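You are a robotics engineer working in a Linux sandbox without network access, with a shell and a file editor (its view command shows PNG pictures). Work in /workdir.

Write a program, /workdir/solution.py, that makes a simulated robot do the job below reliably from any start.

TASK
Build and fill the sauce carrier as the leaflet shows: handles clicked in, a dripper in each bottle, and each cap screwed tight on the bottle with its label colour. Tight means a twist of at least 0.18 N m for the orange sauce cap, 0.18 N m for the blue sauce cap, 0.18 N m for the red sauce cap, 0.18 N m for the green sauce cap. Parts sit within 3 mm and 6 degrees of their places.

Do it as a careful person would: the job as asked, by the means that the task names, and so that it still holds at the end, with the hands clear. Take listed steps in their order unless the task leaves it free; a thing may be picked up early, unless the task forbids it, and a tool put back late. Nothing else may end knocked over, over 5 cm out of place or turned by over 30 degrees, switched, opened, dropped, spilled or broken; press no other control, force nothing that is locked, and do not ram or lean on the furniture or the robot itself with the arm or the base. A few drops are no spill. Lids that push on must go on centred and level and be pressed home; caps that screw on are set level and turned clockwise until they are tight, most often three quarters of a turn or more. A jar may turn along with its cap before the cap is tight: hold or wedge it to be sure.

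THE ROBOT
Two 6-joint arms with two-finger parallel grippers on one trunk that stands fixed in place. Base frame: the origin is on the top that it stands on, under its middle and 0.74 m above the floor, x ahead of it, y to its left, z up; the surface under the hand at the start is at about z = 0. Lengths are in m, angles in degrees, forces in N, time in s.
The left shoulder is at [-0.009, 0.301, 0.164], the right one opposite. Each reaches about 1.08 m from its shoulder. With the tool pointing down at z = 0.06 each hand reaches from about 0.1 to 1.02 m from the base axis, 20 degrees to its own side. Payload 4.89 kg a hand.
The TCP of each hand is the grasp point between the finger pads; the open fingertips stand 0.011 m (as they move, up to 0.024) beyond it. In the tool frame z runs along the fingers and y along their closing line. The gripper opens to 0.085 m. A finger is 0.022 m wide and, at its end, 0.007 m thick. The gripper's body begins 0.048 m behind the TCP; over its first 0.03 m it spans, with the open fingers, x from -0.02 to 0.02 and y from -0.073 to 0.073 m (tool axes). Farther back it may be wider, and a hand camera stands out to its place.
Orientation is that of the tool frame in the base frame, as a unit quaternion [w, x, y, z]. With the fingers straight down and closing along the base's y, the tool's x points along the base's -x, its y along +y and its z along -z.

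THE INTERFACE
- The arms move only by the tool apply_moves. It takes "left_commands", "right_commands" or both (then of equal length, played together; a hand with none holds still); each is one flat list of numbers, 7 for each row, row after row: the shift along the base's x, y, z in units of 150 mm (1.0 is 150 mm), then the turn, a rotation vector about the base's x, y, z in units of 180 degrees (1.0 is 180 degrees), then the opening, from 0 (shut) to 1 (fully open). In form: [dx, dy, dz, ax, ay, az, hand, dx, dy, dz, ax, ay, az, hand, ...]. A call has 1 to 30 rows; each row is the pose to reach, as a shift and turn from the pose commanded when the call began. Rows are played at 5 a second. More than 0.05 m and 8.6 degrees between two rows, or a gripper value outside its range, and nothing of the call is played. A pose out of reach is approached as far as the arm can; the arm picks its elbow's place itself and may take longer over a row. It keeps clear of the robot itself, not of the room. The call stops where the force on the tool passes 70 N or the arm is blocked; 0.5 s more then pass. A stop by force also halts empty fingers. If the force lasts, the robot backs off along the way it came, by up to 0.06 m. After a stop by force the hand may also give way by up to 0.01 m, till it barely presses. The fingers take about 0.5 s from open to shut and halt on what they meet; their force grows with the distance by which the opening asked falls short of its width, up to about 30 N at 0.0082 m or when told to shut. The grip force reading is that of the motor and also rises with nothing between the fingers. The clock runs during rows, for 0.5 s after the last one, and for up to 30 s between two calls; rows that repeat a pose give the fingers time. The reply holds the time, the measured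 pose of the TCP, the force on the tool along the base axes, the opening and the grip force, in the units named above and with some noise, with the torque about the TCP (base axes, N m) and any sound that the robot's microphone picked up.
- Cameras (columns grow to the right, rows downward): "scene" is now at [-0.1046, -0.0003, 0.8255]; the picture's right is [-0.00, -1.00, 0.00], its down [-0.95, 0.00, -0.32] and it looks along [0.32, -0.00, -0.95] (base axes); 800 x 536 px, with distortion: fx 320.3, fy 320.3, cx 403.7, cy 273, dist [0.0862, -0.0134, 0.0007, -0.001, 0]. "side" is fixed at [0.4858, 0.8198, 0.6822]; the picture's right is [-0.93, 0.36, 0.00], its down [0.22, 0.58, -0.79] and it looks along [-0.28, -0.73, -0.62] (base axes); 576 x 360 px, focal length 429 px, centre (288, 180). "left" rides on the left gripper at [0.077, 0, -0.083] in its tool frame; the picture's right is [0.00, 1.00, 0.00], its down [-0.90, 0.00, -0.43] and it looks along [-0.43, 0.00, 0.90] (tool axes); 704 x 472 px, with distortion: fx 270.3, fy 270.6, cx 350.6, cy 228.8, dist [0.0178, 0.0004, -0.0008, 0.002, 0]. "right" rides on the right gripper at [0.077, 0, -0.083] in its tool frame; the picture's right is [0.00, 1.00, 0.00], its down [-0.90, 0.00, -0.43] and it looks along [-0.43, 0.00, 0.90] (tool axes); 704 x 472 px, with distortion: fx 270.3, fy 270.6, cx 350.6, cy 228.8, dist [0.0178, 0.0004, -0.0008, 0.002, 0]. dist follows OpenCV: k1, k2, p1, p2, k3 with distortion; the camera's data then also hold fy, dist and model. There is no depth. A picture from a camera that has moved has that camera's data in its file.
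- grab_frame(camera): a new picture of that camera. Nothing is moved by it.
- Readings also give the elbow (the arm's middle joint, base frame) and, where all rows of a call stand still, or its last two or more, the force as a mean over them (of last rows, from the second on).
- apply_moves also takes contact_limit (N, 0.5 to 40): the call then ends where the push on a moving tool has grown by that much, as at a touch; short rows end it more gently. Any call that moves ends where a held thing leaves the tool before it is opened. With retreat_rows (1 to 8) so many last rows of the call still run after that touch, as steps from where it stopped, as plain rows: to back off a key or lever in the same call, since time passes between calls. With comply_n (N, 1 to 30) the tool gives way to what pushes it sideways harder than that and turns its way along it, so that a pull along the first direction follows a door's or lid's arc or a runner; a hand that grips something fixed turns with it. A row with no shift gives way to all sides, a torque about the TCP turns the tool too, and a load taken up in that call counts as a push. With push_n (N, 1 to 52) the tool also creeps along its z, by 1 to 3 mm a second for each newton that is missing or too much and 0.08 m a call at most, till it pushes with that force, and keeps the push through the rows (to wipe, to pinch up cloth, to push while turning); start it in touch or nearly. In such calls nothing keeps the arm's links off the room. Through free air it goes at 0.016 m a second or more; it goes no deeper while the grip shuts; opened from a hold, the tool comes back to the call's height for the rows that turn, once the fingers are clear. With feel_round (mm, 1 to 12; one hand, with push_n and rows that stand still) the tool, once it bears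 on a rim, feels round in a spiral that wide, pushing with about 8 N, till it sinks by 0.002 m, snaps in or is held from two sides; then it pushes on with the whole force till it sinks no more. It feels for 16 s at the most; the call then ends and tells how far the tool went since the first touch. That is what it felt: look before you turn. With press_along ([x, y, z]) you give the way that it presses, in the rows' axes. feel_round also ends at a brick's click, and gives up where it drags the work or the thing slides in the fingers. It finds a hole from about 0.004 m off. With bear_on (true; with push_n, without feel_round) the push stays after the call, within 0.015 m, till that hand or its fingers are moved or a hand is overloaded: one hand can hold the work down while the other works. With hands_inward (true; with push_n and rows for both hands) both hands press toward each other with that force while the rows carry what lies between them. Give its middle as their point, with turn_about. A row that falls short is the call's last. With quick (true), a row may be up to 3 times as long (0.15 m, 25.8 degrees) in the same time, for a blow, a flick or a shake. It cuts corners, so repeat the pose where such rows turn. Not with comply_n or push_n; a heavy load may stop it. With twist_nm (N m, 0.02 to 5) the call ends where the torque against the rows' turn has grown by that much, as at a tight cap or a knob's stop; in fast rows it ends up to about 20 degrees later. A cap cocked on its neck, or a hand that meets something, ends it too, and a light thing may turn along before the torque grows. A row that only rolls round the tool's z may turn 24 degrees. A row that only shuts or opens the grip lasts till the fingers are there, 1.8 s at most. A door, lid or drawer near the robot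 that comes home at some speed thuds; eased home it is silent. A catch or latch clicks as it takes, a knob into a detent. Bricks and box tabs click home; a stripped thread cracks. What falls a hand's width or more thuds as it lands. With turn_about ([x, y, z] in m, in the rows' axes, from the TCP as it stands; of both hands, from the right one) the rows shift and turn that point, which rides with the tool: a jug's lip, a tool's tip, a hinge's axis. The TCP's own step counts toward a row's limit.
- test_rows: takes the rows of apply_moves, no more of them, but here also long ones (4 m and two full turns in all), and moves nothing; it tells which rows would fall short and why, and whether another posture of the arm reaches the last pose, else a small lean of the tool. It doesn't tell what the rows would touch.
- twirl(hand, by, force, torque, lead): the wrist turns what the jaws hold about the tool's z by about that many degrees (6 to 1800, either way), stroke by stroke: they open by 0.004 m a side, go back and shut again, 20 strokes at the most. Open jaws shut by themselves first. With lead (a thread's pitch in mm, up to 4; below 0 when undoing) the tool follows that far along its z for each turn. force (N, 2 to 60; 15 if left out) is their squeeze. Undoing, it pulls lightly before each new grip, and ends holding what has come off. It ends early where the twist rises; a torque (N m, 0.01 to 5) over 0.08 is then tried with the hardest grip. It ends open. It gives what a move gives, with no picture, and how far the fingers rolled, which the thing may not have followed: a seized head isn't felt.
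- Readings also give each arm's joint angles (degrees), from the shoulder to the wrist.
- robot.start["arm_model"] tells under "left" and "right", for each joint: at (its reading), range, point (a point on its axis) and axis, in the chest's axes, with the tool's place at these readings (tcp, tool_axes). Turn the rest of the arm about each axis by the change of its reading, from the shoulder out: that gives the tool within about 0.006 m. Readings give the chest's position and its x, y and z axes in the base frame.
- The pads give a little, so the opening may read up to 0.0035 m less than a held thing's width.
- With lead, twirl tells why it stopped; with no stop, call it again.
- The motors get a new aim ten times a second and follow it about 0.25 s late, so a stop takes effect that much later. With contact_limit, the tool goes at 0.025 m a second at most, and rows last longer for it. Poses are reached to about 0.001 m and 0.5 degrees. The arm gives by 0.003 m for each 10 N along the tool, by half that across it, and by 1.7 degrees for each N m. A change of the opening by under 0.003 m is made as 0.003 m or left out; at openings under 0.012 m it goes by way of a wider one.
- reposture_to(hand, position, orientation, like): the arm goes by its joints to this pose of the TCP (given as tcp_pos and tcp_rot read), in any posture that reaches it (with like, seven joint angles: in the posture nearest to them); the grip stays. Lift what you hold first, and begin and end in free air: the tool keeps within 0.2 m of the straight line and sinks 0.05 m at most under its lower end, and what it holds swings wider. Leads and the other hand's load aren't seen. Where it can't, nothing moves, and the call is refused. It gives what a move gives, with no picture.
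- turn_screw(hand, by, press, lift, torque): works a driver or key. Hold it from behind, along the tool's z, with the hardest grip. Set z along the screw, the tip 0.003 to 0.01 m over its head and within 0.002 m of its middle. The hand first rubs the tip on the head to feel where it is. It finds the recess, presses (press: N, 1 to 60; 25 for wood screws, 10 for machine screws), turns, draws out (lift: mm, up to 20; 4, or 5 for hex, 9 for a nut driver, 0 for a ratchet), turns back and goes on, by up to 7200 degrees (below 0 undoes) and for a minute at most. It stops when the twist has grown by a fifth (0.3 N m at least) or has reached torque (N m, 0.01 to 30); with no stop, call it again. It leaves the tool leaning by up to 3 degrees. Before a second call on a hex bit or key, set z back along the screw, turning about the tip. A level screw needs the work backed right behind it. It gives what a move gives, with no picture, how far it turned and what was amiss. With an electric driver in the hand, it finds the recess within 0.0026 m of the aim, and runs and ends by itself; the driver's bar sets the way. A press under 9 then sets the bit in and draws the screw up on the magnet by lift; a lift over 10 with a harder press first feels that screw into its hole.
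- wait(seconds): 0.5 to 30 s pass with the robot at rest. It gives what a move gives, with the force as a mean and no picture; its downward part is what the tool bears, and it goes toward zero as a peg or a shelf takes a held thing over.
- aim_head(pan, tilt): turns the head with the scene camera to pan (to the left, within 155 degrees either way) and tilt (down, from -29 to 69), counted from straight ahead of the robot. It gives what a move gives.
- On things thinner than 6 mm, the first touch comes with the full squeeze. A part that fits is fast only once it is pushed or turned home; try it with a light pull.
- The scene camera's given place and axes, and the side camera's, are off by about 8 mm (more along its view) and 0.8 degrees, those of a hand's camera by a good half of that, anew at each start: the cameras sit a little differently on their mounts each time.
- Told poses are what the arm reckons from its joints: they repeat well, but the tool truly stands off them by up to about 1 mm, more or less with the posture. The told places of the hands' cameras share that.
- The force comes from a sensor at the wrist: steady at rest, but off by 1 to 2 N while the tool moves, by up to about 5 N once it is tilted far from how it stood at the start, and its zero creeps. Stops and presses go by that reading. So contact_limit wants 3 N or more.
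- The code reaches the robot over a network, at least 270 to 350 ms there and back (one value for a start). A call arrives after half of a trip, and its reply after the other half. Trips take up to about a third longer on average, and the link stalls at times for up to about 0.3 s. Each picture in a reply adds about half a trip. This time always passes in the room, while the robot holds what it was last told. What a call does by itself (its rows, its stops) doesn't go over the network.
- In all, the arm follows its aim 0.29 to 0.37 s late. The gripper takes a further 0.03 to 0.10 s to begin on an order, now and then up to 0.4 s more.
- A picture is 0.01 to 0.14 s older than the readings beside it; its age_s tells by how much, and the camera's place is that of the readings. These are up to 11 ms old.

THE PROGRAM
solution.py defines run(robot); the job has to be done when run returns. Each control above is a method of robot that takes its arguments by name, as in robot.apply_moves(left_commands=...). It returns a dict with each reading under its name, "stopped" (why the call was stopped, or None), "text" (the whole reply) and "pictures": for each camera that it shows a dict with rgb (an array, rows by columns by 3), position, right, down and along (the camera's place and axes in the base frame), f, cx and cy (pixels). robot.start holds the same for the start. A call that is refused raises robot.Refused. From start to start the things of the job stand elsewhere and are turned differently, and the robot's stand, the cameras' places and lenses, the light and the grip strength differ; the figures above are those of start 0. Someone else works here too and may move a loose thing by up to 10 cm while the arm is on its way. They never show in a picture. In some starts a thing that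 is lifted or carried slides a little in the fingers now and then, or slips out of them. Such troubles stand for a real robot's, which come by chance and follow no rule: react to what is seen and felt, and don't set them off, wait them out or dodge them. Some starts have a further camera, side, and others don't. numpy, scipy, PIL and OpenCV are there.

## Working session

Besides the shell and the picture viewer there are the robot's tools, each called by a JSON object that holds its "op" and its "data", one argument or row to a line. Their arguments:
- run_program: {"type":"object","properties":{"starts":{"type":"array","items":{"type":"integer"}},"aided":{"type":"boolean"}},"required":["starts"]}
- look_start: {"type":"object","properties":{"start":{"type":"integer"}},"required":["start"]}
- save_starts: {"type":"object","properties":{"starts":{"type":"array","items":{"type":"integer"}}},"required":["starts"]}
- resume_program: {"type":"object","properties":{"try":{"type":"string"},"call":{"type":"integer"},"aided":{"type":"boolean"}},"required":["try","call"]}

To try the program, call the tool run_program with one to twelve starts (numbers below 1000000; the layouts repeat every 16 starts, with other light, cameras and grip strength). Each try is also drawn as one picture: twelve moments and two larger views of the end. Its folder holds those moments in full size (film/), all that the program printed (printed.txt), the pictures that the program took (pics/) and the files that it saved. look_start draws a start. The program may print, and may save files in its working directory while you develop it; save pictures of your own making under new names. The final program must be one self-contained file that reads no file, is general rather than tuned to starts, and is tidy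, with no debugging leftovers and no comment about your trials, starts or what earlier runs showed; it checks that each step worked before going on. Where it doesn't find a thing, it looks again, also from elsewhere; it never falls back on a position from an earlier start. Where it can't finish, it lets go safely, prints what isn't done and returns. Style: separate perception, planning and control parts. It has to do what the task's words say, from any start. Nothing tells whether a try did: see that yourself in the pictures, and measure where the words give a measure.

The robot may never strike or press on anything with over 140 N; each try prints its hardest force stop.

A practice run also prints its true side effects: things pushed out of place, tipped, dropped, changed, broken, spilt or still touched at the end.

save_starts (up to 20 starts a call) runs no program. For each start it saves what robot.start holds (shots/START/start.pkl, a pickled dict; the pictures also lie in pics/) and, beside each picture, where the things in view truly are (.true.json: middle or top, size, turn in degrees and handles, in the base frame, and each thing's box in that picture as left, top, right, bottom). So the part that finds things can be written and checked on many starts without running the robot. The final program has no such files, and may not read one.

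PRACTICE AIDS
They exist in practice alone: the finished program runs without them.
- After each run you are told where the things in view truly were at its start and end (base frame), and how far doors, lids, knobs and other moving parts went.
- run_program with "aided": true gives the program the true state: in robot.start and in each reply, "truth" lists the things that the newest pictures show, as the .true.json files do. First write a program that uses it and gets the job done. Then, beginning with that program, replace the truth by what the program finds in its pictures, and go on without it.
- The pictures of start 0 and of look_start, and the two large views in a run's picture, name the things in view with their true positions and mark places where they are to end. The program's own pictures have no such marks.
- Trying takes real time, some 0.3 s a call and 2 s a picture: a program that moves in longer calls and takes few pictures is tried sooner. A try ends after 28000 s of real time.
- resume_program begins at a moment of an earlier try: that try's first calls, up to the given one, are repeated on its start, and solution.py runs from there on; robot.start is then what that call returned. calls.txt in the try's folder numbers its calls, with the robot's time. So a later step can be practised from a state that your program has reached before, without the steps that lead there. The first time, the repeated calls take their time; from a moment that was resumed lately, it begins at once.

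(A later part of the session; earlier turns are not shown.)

```bash
cd /workdir && wc -l src/*.py dev/*.py && cat dev/build.sh
```

```text
    22 src/a_head.py
   235 src/b_geometry.py
   249 src/c_kit.py
   240 src/d_vision.py
   248 src/e_finding.py
   213 src/f_arm.py
   277 src/g_plans.py
   147 src/h_hand.py
   297 src/i_job.py
    30 dev/calib0.py
    91 dev/debug.py
    52 dev/dims.py
    30 dev/dims2.py
    50 dev/dims3.py
    52 dev/handfit.py
  1928 dev/lib.py
    48 dev/mini.py
    71 dev/mini2.py
    85 dev/mini3.py
    13 dev/mini4.py
    18 dev/mont.py
    38 dev/probe.py
    35 dev/rect.py
     7 dev/show_views.py
    27 dev/t_det.py
    13 dev/t_mount.py
    42 dev/t_plan.py
    15 dev/t_scene.py
    17 dev/t_tint.py
    69 dev/util.py
  4659 total
#!/bin/bash
# build.sh        -> dev/lib.py only;  build.sh debug [extra.py] -> solution.py with logging;  build.sh final -> clean solution.py
cd /workdir; cat src/[a-z]_*.py > dev/lib.py
if [ "$1" = debug ]; then cat dev/lib.py dev/debug.py $2 > solution.py; fi
if [ "$1" = final ]; then cp dev/lib.py solution.py; fi
python -c "import ast;ast.parse(open('/workdir/dev/lib.py').read())"
```

```bash
cd /workdir && cat src/a_head.py src/b_geometry.py src/c_kit.py
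```

```text
"""Build and fill the sauce carrier with two arms.

The file has five parts: geometry, the kit's shapes, perception, planning and control.
Lengths are in metres and angles in radians unless a name says otherwise. A pose is a
4 x 4 matrix. Each part's own frame has its origin in the middle of its foot, z up.
"""
import itertools
from dataclasses import dataclass
from functools import cached_property, lru_cache

import cv2
import numpy as np
from scipy.optimize import linear_sum_assignment
from scipy.sparse.csgraph import dijkstra
from scipy.spatial.distance import cdist
from scipy.spatial.transform import Rotation

MM = 0.001
DEG = np.pi / 180
X, Y, Z = np.eye(3)


# ======================================================================================
# Geometry
# ======================================================================================

def shift(vector):
    """A pose that only shifts. Like the next few functions, it also works on stacks."""
    pose = np.tile(np.eye(4), np.shape(vector)[:-1] + (1, 1))
    pose[..., :3, 3] = vector
    return pose


def turn(rotation_vector):
    pose = shift(np.zeros(np.shape(rotation_vector)))
    pose[..., :3, :3] = Rotation.from_rotvec(rotation_vector).as_matrix()
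    return pose


def standing(position, yaw=0.0):
    pose = shift(position)
    pose[..., 0, 0] = pose[..., 1, 1] = np.cos(yaw)
    pose[..., 0, 1], pose[..., 1, 0] = -np.sin(yaw), np.sin(yaw)
    return pose


def inverse(pose):
    result = pose.copy()
    result[..., :3, :3] = np.swapaxes(pose[..., :3, :3], -1, -2)
    result[..., :3, 3:] = -result[..., :3, :3] @ pose[..., :3, 3:]
    return result


def apply(pose, points):
    """The points moved by one pose, or one copy of them for each pose of a stack."""
    origin = pose[:3, 3] if pose.ndim == 2 else pose[:, None, :3, 3]
    return np.asarray(points) @ np.swapaxes(pose[..., :3, :3], -1, -2) + origin


def grid(*axes):
    return np.stack(np.meshgrid(*axes, indexing="ij"), axis=-1).reshape(-1, len(axes))


def nudged(pose, step):
    """The pose shifted by step[:3] and turned about its origin by step[3:], in outer axes."""
    result = turn(step[3:]) @ pose
    result[:3, 3] = pose[:3, 3] + step[:3]
    return result


def difference(pose, other):
    """The step that nudges `other` into `pose`."""
    rotation = Rotation.from_matrix(pose[:3, :3] @ other[:3, :3].T)
    return np.r_[pose[:3, 3] - other[:3, 3], rotation.as_rotvec()]


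def yaw_of(pose):
    return np.arctan2(pose[1, 0], pose[0, 0])


def wrapped(angle):
    return (angle + np.pi) % (2 * np.pi) - np.pi


def length(vectors):
    return np.linalg.norm(vectors, axis=-1)


def unit(vectors):
    return vectors / np.maximum(length(vectors), 1e-12)[..., None]


def circle(count):
    angles = (np.arange(count) + 0.5) * 2 * np.pi / count
    return np.c_[np.cos(angles), np.sin(angles), np.zeros(count)]


class Solid:
    """A convex body with flat faces: all points p with normals @ p <= offsets."""

    def __init__(self, normals, offsets, corners, frame):
        self.back, self.corners = inverse(frame), apply(frame, corners)
        self.normals = normals @ frame[:3, :3].T
        self.offsets = offsets + self.normals @ frame[:3, 3]

    def distance(self, points):
        beyond = self.beyond(apply(self.back, points))
        return length(np.maximum(beyond, 0)) + np.minimum(beyond.max(axis=-1), 0)

    def hides(self, eye, points, margin):
        """Which points lie behind the body, grown by the margin, as seen from the eye."""
        start = self.normals @ eye - self.offsets - margin
        rate = (points - eye) @ self.normals.T
        rate[np.abs(rate) < 1e-12] = 1e-12
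        crossing = -start / rate
        enter = np.where(rate < 0, crossing, 0).max(axis=-1)
        leave = np.where(rate > 0, crossing, 1).min(axis=-1)
        return np.maximum(enter, 0) < np.minimum(leave, 1)


class Box(Solid):
    def __init__(self, spans, frame):
        self.low, self.high = np.sort(spans, axis=1).T
        super().__init__(np.r_[np.eye(3), -np.eye(3)], np.r_[self.high, -self.low], grid(*spans), frame)

    def beyond(self, local):
        return np.maximum(self.low - local, local - self.high)


class Cone(Solid):
    def __init__(self, z0, r0, z1, r1, frame, sides=24):
        self.heights, self.radii, self.frame = (z0, z1), (r0, r1), frame
        radial = circle(sides)
        normals = unit(radial * (z1 - z0) + Z * (r0 - r1))
        offsets = np.sum(normals * (radial * r0 * np.cos(np.pi / sides) + Z * z0), axis=1)
        super().__init__(np.r_[normals, [Z, -Z]], np.r_[offsets, z1, -z0],
                         np.r_[radial * r0 + Z * z0, radial * r1 + Z * z1], frame)

    def beyond(self, local):
        height = local[..., 2]
        return np.stack([length(local[..., :2]) - np.interp(height, self.heights, self.radii),
                         np.maximum(self.heights[0] - height, height - self.heights[1])], axis=-1)

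    def silhouettes(self, eye):
        (z0, z1), (r0, r1), local = self.heights, self.radii, apply(self.back, eye)
        cosine = (r0 + (r1 - r0) * (local[2] - z0) / (z1 - z0)) / max(length(local[:2]), MM)
        for sign in (1, -1) if abs(cosine) < 1 else ():
            angle = np.arctan2(local[1], local[0]) + sign * np.arccos(cosine)
            radial = np.array([np.cos(angle), np.sin(angle), 0])
            yield apply(self.frame, [radial * r0 + Z * z0, radial * r1 + Z * z1])


class Shape:
    """A rigid thing as convex solids, with the edges that it shows in a picture.

    The building methods take millimetres and return the shape, so that they chain.
    """

    def __init__(self, spacing_mm=2.0):
        self.spacing = spacing_mm * MM
        self.solids, self.cones = [], []
        self.points, self.tangents = np.zeros((0, 3)), np.zeros((0, 3))

    def _add_edge(self, points, tangents):
        self.points = np.r_[self.points, points]
        self.tangents = np.r_[self.tangents, np.broadcast_to(tangents, points.shape)]

    def _along(self, start, end):
        count = max(1, int(round(length(end - start) / self.spacing)))
        return start + np.outer((np.arange(count) + 0.5) / count, end - start)

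    def boxes(self, spans_mm, frame=np.eye(4), creases=True):
        """Adds boxes that are joined into one body, and the creases of that body."""
        boxes = [Box(np.array(spans) * MM, frame) for spans in spans_mm]
        self.solids += boxes
        for box in boxes if creases else ():
            for start, end in itertools.combinations(box.corners, 2):
                across = np.eye(3)[start == end]
                if len(across) != 2:
                    continue
                points = self._along(start, end)
                filled = sum(self.distance(points + 0.1 * MM * (signs @ across)) < 0
                             for signs in np.array([[1, 1], [1, -1], [-1, 1], [-1, -1]]))
                self._add_edge(points[filled % 2 == 1], unit(end - start))
        return self

    def lathe(self, profile_mm, frame=np.eye(4)):
        """Adds a turned body, given as (height, radius) pairs along the frame's z."""
        profile = np.array(profile_mm) * MM
        for (z0, r0), (z1, r1) in zip(profile, profile[1:]):
            if z1 > z0:
                self.cones.append(Cone(z0, r0, z1, r1, frame))
                self.solids.append(self.cones[-1])
        return self

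    def rings(self, rings_mm, frame=np.eye(4)):
        """Adds round edges, given as (height, radius) pairs along the frame's z."""
        for height, radius in np.array(rings_mm) * MM:
            radial = circle(max(16, int(2 * np.pi * radius / self.spacing)))
            self._add_edge(apply(frame, radial * radius + Z * height),
                           np.cross(Z, radial) @ frame[:3, :3].T)
        return self

    def lines(self, vertices_mm):
        """Adds a chain of straight edges."""
        vertices = np.array(vertices_mm) * MM
        for start, end in zip(vertices, vertices[1:]):
            self._add_edge(self._along(start, end), unit(end - start))
        return self

    @cached_property
    def corners(self):
        return np.vstack([solid.corners for solid in self.solids])

    @cached_property
    def cores(self):
        """Points well inside the solids."""
        return np.vstack([(solid.corners + solid.corners.mean(axis=0)) / 2 for solid in self.solids])

    @cached_property
    def extremes(self):
        """Some dozens of the corners, spread evenly over the shape."""
        chosen = self.corners[:1]
        for _ in range(60):
            chosen = np.r_[chosen, self.corners[[cdist(self.corners, chosen).min(axis=1).argmax()]]]
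        return chosen

    @cached_property
    def bounds(self):
        return Box(np.c_[self.corners.min(axis=0), self.corners.max(axis=0)], np.eye(4))

    @cached_property
    def middle(self):
        return (self.bounds.low + self.bounds.high) / 2

    def distance(self, points):
        return np.min([solid.distance(points) for solid in self.solids], axis=0)

    def hides(self, eye, points, margin):
        if not self.solids:
            return np.zeros(len(points), bool)
        hidden = self.bounds.hides(eye, points, margin)
        if hidden.any():
            hidden[hidden] = np.any([solid.hides(eye, points[hidden], margin)
                                     for solid in self.solids], axis=0)
        return hidden

    def outline(self, eye):
        """Points and tangents of the edges and silhouettes in sight of the eye."""
        points, tangents = [self.points], [self.tangents]
        for cone in self.cones:
            for start, end in cone.silhouettes(eye):
                points.append(self._along(start, end))
                tangents.append(np.tile(unit(end - start), (len(points[-1]), 1)))
        points, tangents = np.vstack(points), np.vstack(tangents)
        seen = ~self.hides(eye, points, -0.1 * MM)
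        return points[seen], tangents[seen]


# ======================================================================================
# The kit and the hand
# ======================================================================================

def mirrored(spans_list, axis):
    """The boxes and their mirror images along one axis."""
    flipped = [[(-high, -low) if index == axis else (low, high)
                for index, (low, high) in enumerate(spans)] for spans in spans_list]
    return list(spans_list) + flipped


def base_shape():
    end = [[(119.3, 137.3), (-45, 45), (12, 72)], [(112.1, 119.3), (-26.9, 26.9), (12, 72)]]
    end += mirrored([[(112.1, 119.3), (34.4, 45), (12, 72)]], 1)
    shape = Shape(2.5).boxes([[(-137.3, 137.3), (-48, 48), (0, 12)]] + mirrored(end, 0))
    for hole in grid((-128.4, 128.4), (-28.1, 28.1), [0]):
        shape.rings([(72, 3.5)], shift(hole * MM))
    return shape


def slat_shape():
    teeth = mirrored([[(3.6, 53.4), (-3, 3), (0, 55)], [(60.6, 118), (-3, 3), (0, 55)]], 0)
    return Shape(2.5).boxes([[(-118, 118), (-3, 3), (0, 30)]] + teeth)


def divider_shape():
    hooks = mirrored([[(34.3, 40), (-2.5, 2.5), (20, 30)]], 0)
    return Shape().boxes([[(-40, 40), (-2.5, 2.5), (30, 56)],
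                          [(-26.5, 26.5), (-2.5, 2.5), (0, 30)]] + hooks)


def handle_shape():
    grip, across = [(-15.8, 7.4), (15.8, 7.4)], shift(66.5 * MM * Z) @ turn(X * 90 * DEG)
    shape = Shape().lathe(grip, across).rings(grip, across)
    wire = np.array([(0, 28.1, 0), (0, 28.1, 55), (0, 26.6, 60.8), (0, 22.4, 65), (0, 16, 66.5)])
    for half in wire, wire * [1, -1, 1]:
        for start, step in zip(half, np.diff(half, axis=0)):
            frame = shift(start * MM) @ turn(-X * np.arctan2(step[1], step[2]))
            shape.lathe([(0, 2.9), (length(step), 2.9)], frame)
    return shape


def bottle_shape():
    profile = [(0, 22.6), (18, 22.6), (42, 21.6), (58, 23.2), (82, 23.2), (100, 17.8),
               (120, 10), (130, 10), (130, 10.9), (142, 10.9)]
    return Shape().lathe(profile).rings([(0, 22.6), (82, 23.2), (142, 10.9), (142, 7.4)])


def dripper_shape():
    profile = [(0, 6.75), (9.3, 6.75), (9.3, 10.1), (12, 10.1), (12, 6.15), (22, 6.15)]
    return Shape(1).lathe(profile).rings([(0, 6.75), (12, 10.1), (22, 6.15), (22, 1.7)])


def cap_shape():
    profile = [(0, 14.65), (30, 14.65)]
    return Shape(1.5).lathe(profile).rings(profile)


def tray_shape(half_x, half_y, racks=()):
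    shape = Shape(5).boxes(racks)
    floor = [[(-half_x, half_x), (-half_y, half_y), (0, 4)]]
    rims = mirrored([[(half_x - 7, half_x), (-half_y, half_y), (4, 12)]], 0)
    rims += mirrored([[(-half_x, half_x), (half_y - 7, half_y), (4, 12)]], 1)
    for x, y in (half_x, half_y), (-half_x, -half_y):
        shape.lines([(x, -0.88 * y, 12), (x, 0.88 * y, 12)])
        shape.lines([(-0.9 * x, y, 12), (0.9 * x, y, 12)])
    return shape.boxes(floor + rims, creases=False)


def leaflet_shape():
    """The leaning sheet, with its origin in the middle of its lower edge."""
    shape = Shape(6).lines([(150, -214, 260), (0, -214, 0), (0, 214, 0), (150, 214, 260)])
    return shape.boxes([[(-0.05, 0.05), (-214, 214), (0, 305)]], turn(Y * 30 * DEG), creases=False)


@dataclass(frozen=True)
class Pinch:
    """A way to hold a part, in millimetres and degrees.

    The pads meet the part `width` apart, on either side of `point`, along `closing`. The
    fingertips reach `bite` beyond that point. The hand may lean by any of the `leans`.
    """
    point: tuple
    width: float
    bite: float
    leans: tuple
    closing: tuple = (0, 1, 0)


@dataclass(eq=False)
class Kind:
    """What things of one sort have in common.

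    `skin` lists points of the surface (mm) that show one of the `colours`, and `tints` tell
    the sauces apart. `rests` are the turns (degrees) from upright in which it can lie, and
    `spins` the turns about its own z that change nothing. Things that are hard to spot are first
    sought on their `tray`, at the `tray_places` (x, y, radius in mm). A thing counts as seen with
    `least_in_sight` of its outline in sight, and `least_support` of that on edges.
    """
    name: str
    count: int
    shape: Shape
    colours: tuple
    skin: np.ndarray
    tints: tuple = ()
    rests: tuple = ((0, 0, 0),)
    spins: tuple = (0, 180)
    tray: "Kind" = None
    tray_places: tuple = ()
    least_in_sight: float = 0.6
    least_support: float = 0.55
    pinches: tuple = ()

    @property
    def is_round(self):
        return len(self.spins) > 2

    @cached_property
    def resting_poses(self):
        """One pose for each way of lying, on a floor at z = 0 with the middle over the origin."""
        turns = turn(np.array(self.rests) * DEG) @ shift(-self.shape.middle)
        return shift(-apply(turns, self.shape.corners).min(axis=1) * Z) @ turns


def band(radius, *heights):
    return np.vstack([circle(6) * radius + Z * height for height in heights])


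ANY_SPIN = tuple(range(0, 360, 15))
SAUCES = ("orange", "blue", "red", "green")
RACKS = [[(50, 131.5), (-126, 126), (4, 18.5)], [(-12, 12), (-120, 120), (4, 18)],
         [(-95, -64.5), (-110, 110), (4, 22)]]
TRAY_FLOOR = 4 * MM
CAP_WIDTH = 29.7 * MM
LOOSE, HELD, FITTED = "loose", "held", "fitted"

LEAFLET = Kind("leaflet", 1, leaflet_shape(), ("white",),
               apply(turn(Y * 30 * DEG), grid([0], np.linspace(-205, 205, 7), (5, 90, 180))),
               spins=(0,), least_support=0.86)
BLUE_TRAY = Kind("blue tray", 1, tray_shape(147.5, 133, RACKS), ("slate",),
                 grid((-125, -40, 30), np.linspace(-110, 110, 6), [4]), spins=(0,), least_support=0.68)
WHITE_TRAY = Kind("white tray", 1, tray_shape(149, 120.5), ("white",),
                  grid(np.linspace(-130, 130, 5), np.linspace(-105, 105, 4), [4]),
                  least_in_sight=0.7, least_support=0.7)
BASE = Kind("base", 1, base_shape(), ("walnut",),
            np.r_[grid((-90, -30, 30, 90), (-20, 20), [12]), grid((-128, 128), (-40, 0, 40), [72])],
            least_in_sight=0.45, least_support=0.65,
            pinches=(Pinch((124.7, 0, 60), 25.2, 14, (0, 15), closing=(1, 0, 0)),))
SLAT = Kind("slat", 2, slat_shape(), ("wood",), grid((-105, -80, -30, 30, 80, 105), [0], (35, 54)),
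            rests=((0, 0, 0), (90, 0, 0)), tray=BLUE_TRAY, tray_places=((62, 0, 10), (120, 0, 10)),
            least_in_sight=0.45, least_support=0.5,
            pinches=(Pinch((0, 0, 44), 6, 12, (0, 15, 30)),))
DIVIDER = Kind("divider", 3, divider_shape(), ("wood",), grid((-30, -10, 10, 30), [0], (36, 55)),
               rests=((0, 0, 0), (90, 0, 0)), tray=BLUE_TRAY,
               tray_places=((0, -88, 10), (0, 0, 10), (0, 88, 10)),
               least_in_sight=0.45, least_support=0.45,
               pinches=(Pinch((0, 0, 47), 5, 10, (0, 15, 30)),))
HANDLE = Kind("handle", 2, handle_shape(), ("red",),
              apply(turn(X * 90 * DEG), band(4, -11, 11)) + 66.5 * Z,
              rests=((0, 0, 0), (0, 86, 0)), tray=BLUE_TRAY, tray_places=((-80, -60, 10), (-80, 60, 10)),
              least_support=0.48, pinches=(Pinch((0, 0, 52), 62, 9, (0, 15, 30, 45, 60)),))
BOTTLE = Kind("bottle", 4, bottle_shape(), ("orange", "white", "red", "green"),
              np.r_[band(16, 15), band(16, 92), band(11, 106)],
              tints=((0.22, 0.27), (0.06, 0.14), (0.62, 0.45), (0.02, 0.42)),
              rests=((0, 0, 0), (0, 90, 0)), spins=ANY_SPIN, least_in_sight=0.7, least_support=0.52,
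              pinches=(Pinch((0, 0, 135), 22.4, 13, (0, 15, 30)), Pinch((0, 0, 66), 46.4, 14, (30, 45, 60))))
DRIPPER = Kind("dripper", 4, dripper_shape(), ("white",), np.r_[band(8, 12), band(4.5, 22)],
               rests=((0, 0, 0), (0, 108, 0), (0, 70, 0)), spins=ANY_SPIN,
               tray=WHITE_TRAY, tray_places=((0, 0, 160),), least_in_sight=0.8, least_support=0.45,
               pinches=(Pinch((0, 0, 18), 12.5, 6.2, (0,)), Pinch((0, 0, 11), 20.2, 4, (15, 30, 45, 60, 75)),))
CAP = Kind("cap", 4, cap_shape(), SAUCES, np.r_[band(10, 8), band(10, 28)],
           tints=((0.46, 0.54), (-0.3, -0.32), (1.0, 0.17), (-0.32, 0.38)),
           rests=((0, 0, 0), (0, 90, 0)), spins=ANY_SPIN, least_in_sight=0.7, least_support=0.65,
           pinches=(Pinch((0, 0, 20), 29.7, 8, (0, 15, 30, 45, 60)),))
FIXTURES = (LEAFLET, BLUE_TRAY, WHITE_TRAY, BASE)
PARTS = (BOTTLE, CAP, HANDLE, SLAT, DIVIDER, DRIPPER)
KINDS = FIXTURES + PARTS


@dataclass(eq=False)
class Thing:
    """One thing, as last seen. `extent` tells how much outline that sighting rested on."""
    kind: Kind
    pose: np.ndarray
    tint: np.ndarray = None
    support: float = 0.0
    extent: float = 0.0
    sauce: str = ""
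    doubted: bool = False
    state: str = LOOSE

    @property
    def upright(self):
        return self.pose[2, 2] > 0.99

    @property
    def middle(self):
        return apply(self.pose, self.kind.shape.middle)

    @property
    def corners(self):
        return apply(self.pose, self.kind.shape.corners)

    def distance(self, points):
        return self.kind.shape.distance(apply(inverse(self.pose), points))

    def overlaps(self, other):
        return any(a.distance(apply(b.pose, b.kind.shape.cores)).min() < -MM
                   for a, b in ((self, other), (other, self)))


def fingertip(width):
    """How far the fingertips stand beyond the TCP at this opening."""
    return -0.0328 + np.sqrt(0.0572 ** 2 - (width / 2 - 0.0057) ** 2)


def hand_shape(width):
    """The fingers, their links and the palm in the tool frame."""
    gap, tip = width / 2 / MM, fingertip(width) / MM
    finger = [[(-11, 11), (gap, gap + 7), (tip - 37.5, tip)],
              [(-7.5, 7.5), (gap + 7, gap + 13), (tip - 37.5, tip - 6)],
              [(-14, 14), (gap, gap + 32), (tip - 55, tip - 37.5)],
              [(-19, 19), (gap * 0.6, 72), (-90, tip - 55)]]
    return Shape(50).boxes(mirrored(finger, 1) + [[(-20, 20), (-45, 45), (-90, -46)]])


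def open_fingers():
    """The edges of the fully open fingers that a hand's camera sees."""
    shape = Shape(1.5)
    for chain in ([(10.54, 49.82, -25), (10.62, 49.75, -10)],
                  [(10.81, 49.48, -1), (10.74, 49.45, 6)],
                  [(10.05, 48.91, 8.63), (10.05, 42.74, 8.57)],
                  [(6, 42.85, 10.9), (-6, 42.85, 10.9)],
                  [(-11.28, 42.98, 5), (-11.48, 43.07, -25)],
                  [(9.17, 28.03, -50.98), (8.88, 19.59, -60.48)],
                  [(11.22, 74.8, -46.08), (11.88, 74.36, -38.16)],
                  [(8.18, 65.77, -34.24), (8.33, 60.65, -32.52)]):
        shape.lines(chain).lines(np.array(chain) * [1, -1, 1])
    return shape


OPEN_FINGERS = open_fingers()
CAMERA_HOUSINGS = Shape().boxes([[(60, 98), (-21, 21), (-120, -78)], [(-55, -33), (-20, 20), (-125, -80)]],
                                creases=False)
FULLY_OPEN = 0.085
SIDES = ("left", "right")
OTHER = {"left": "right", "right": "left"}
```

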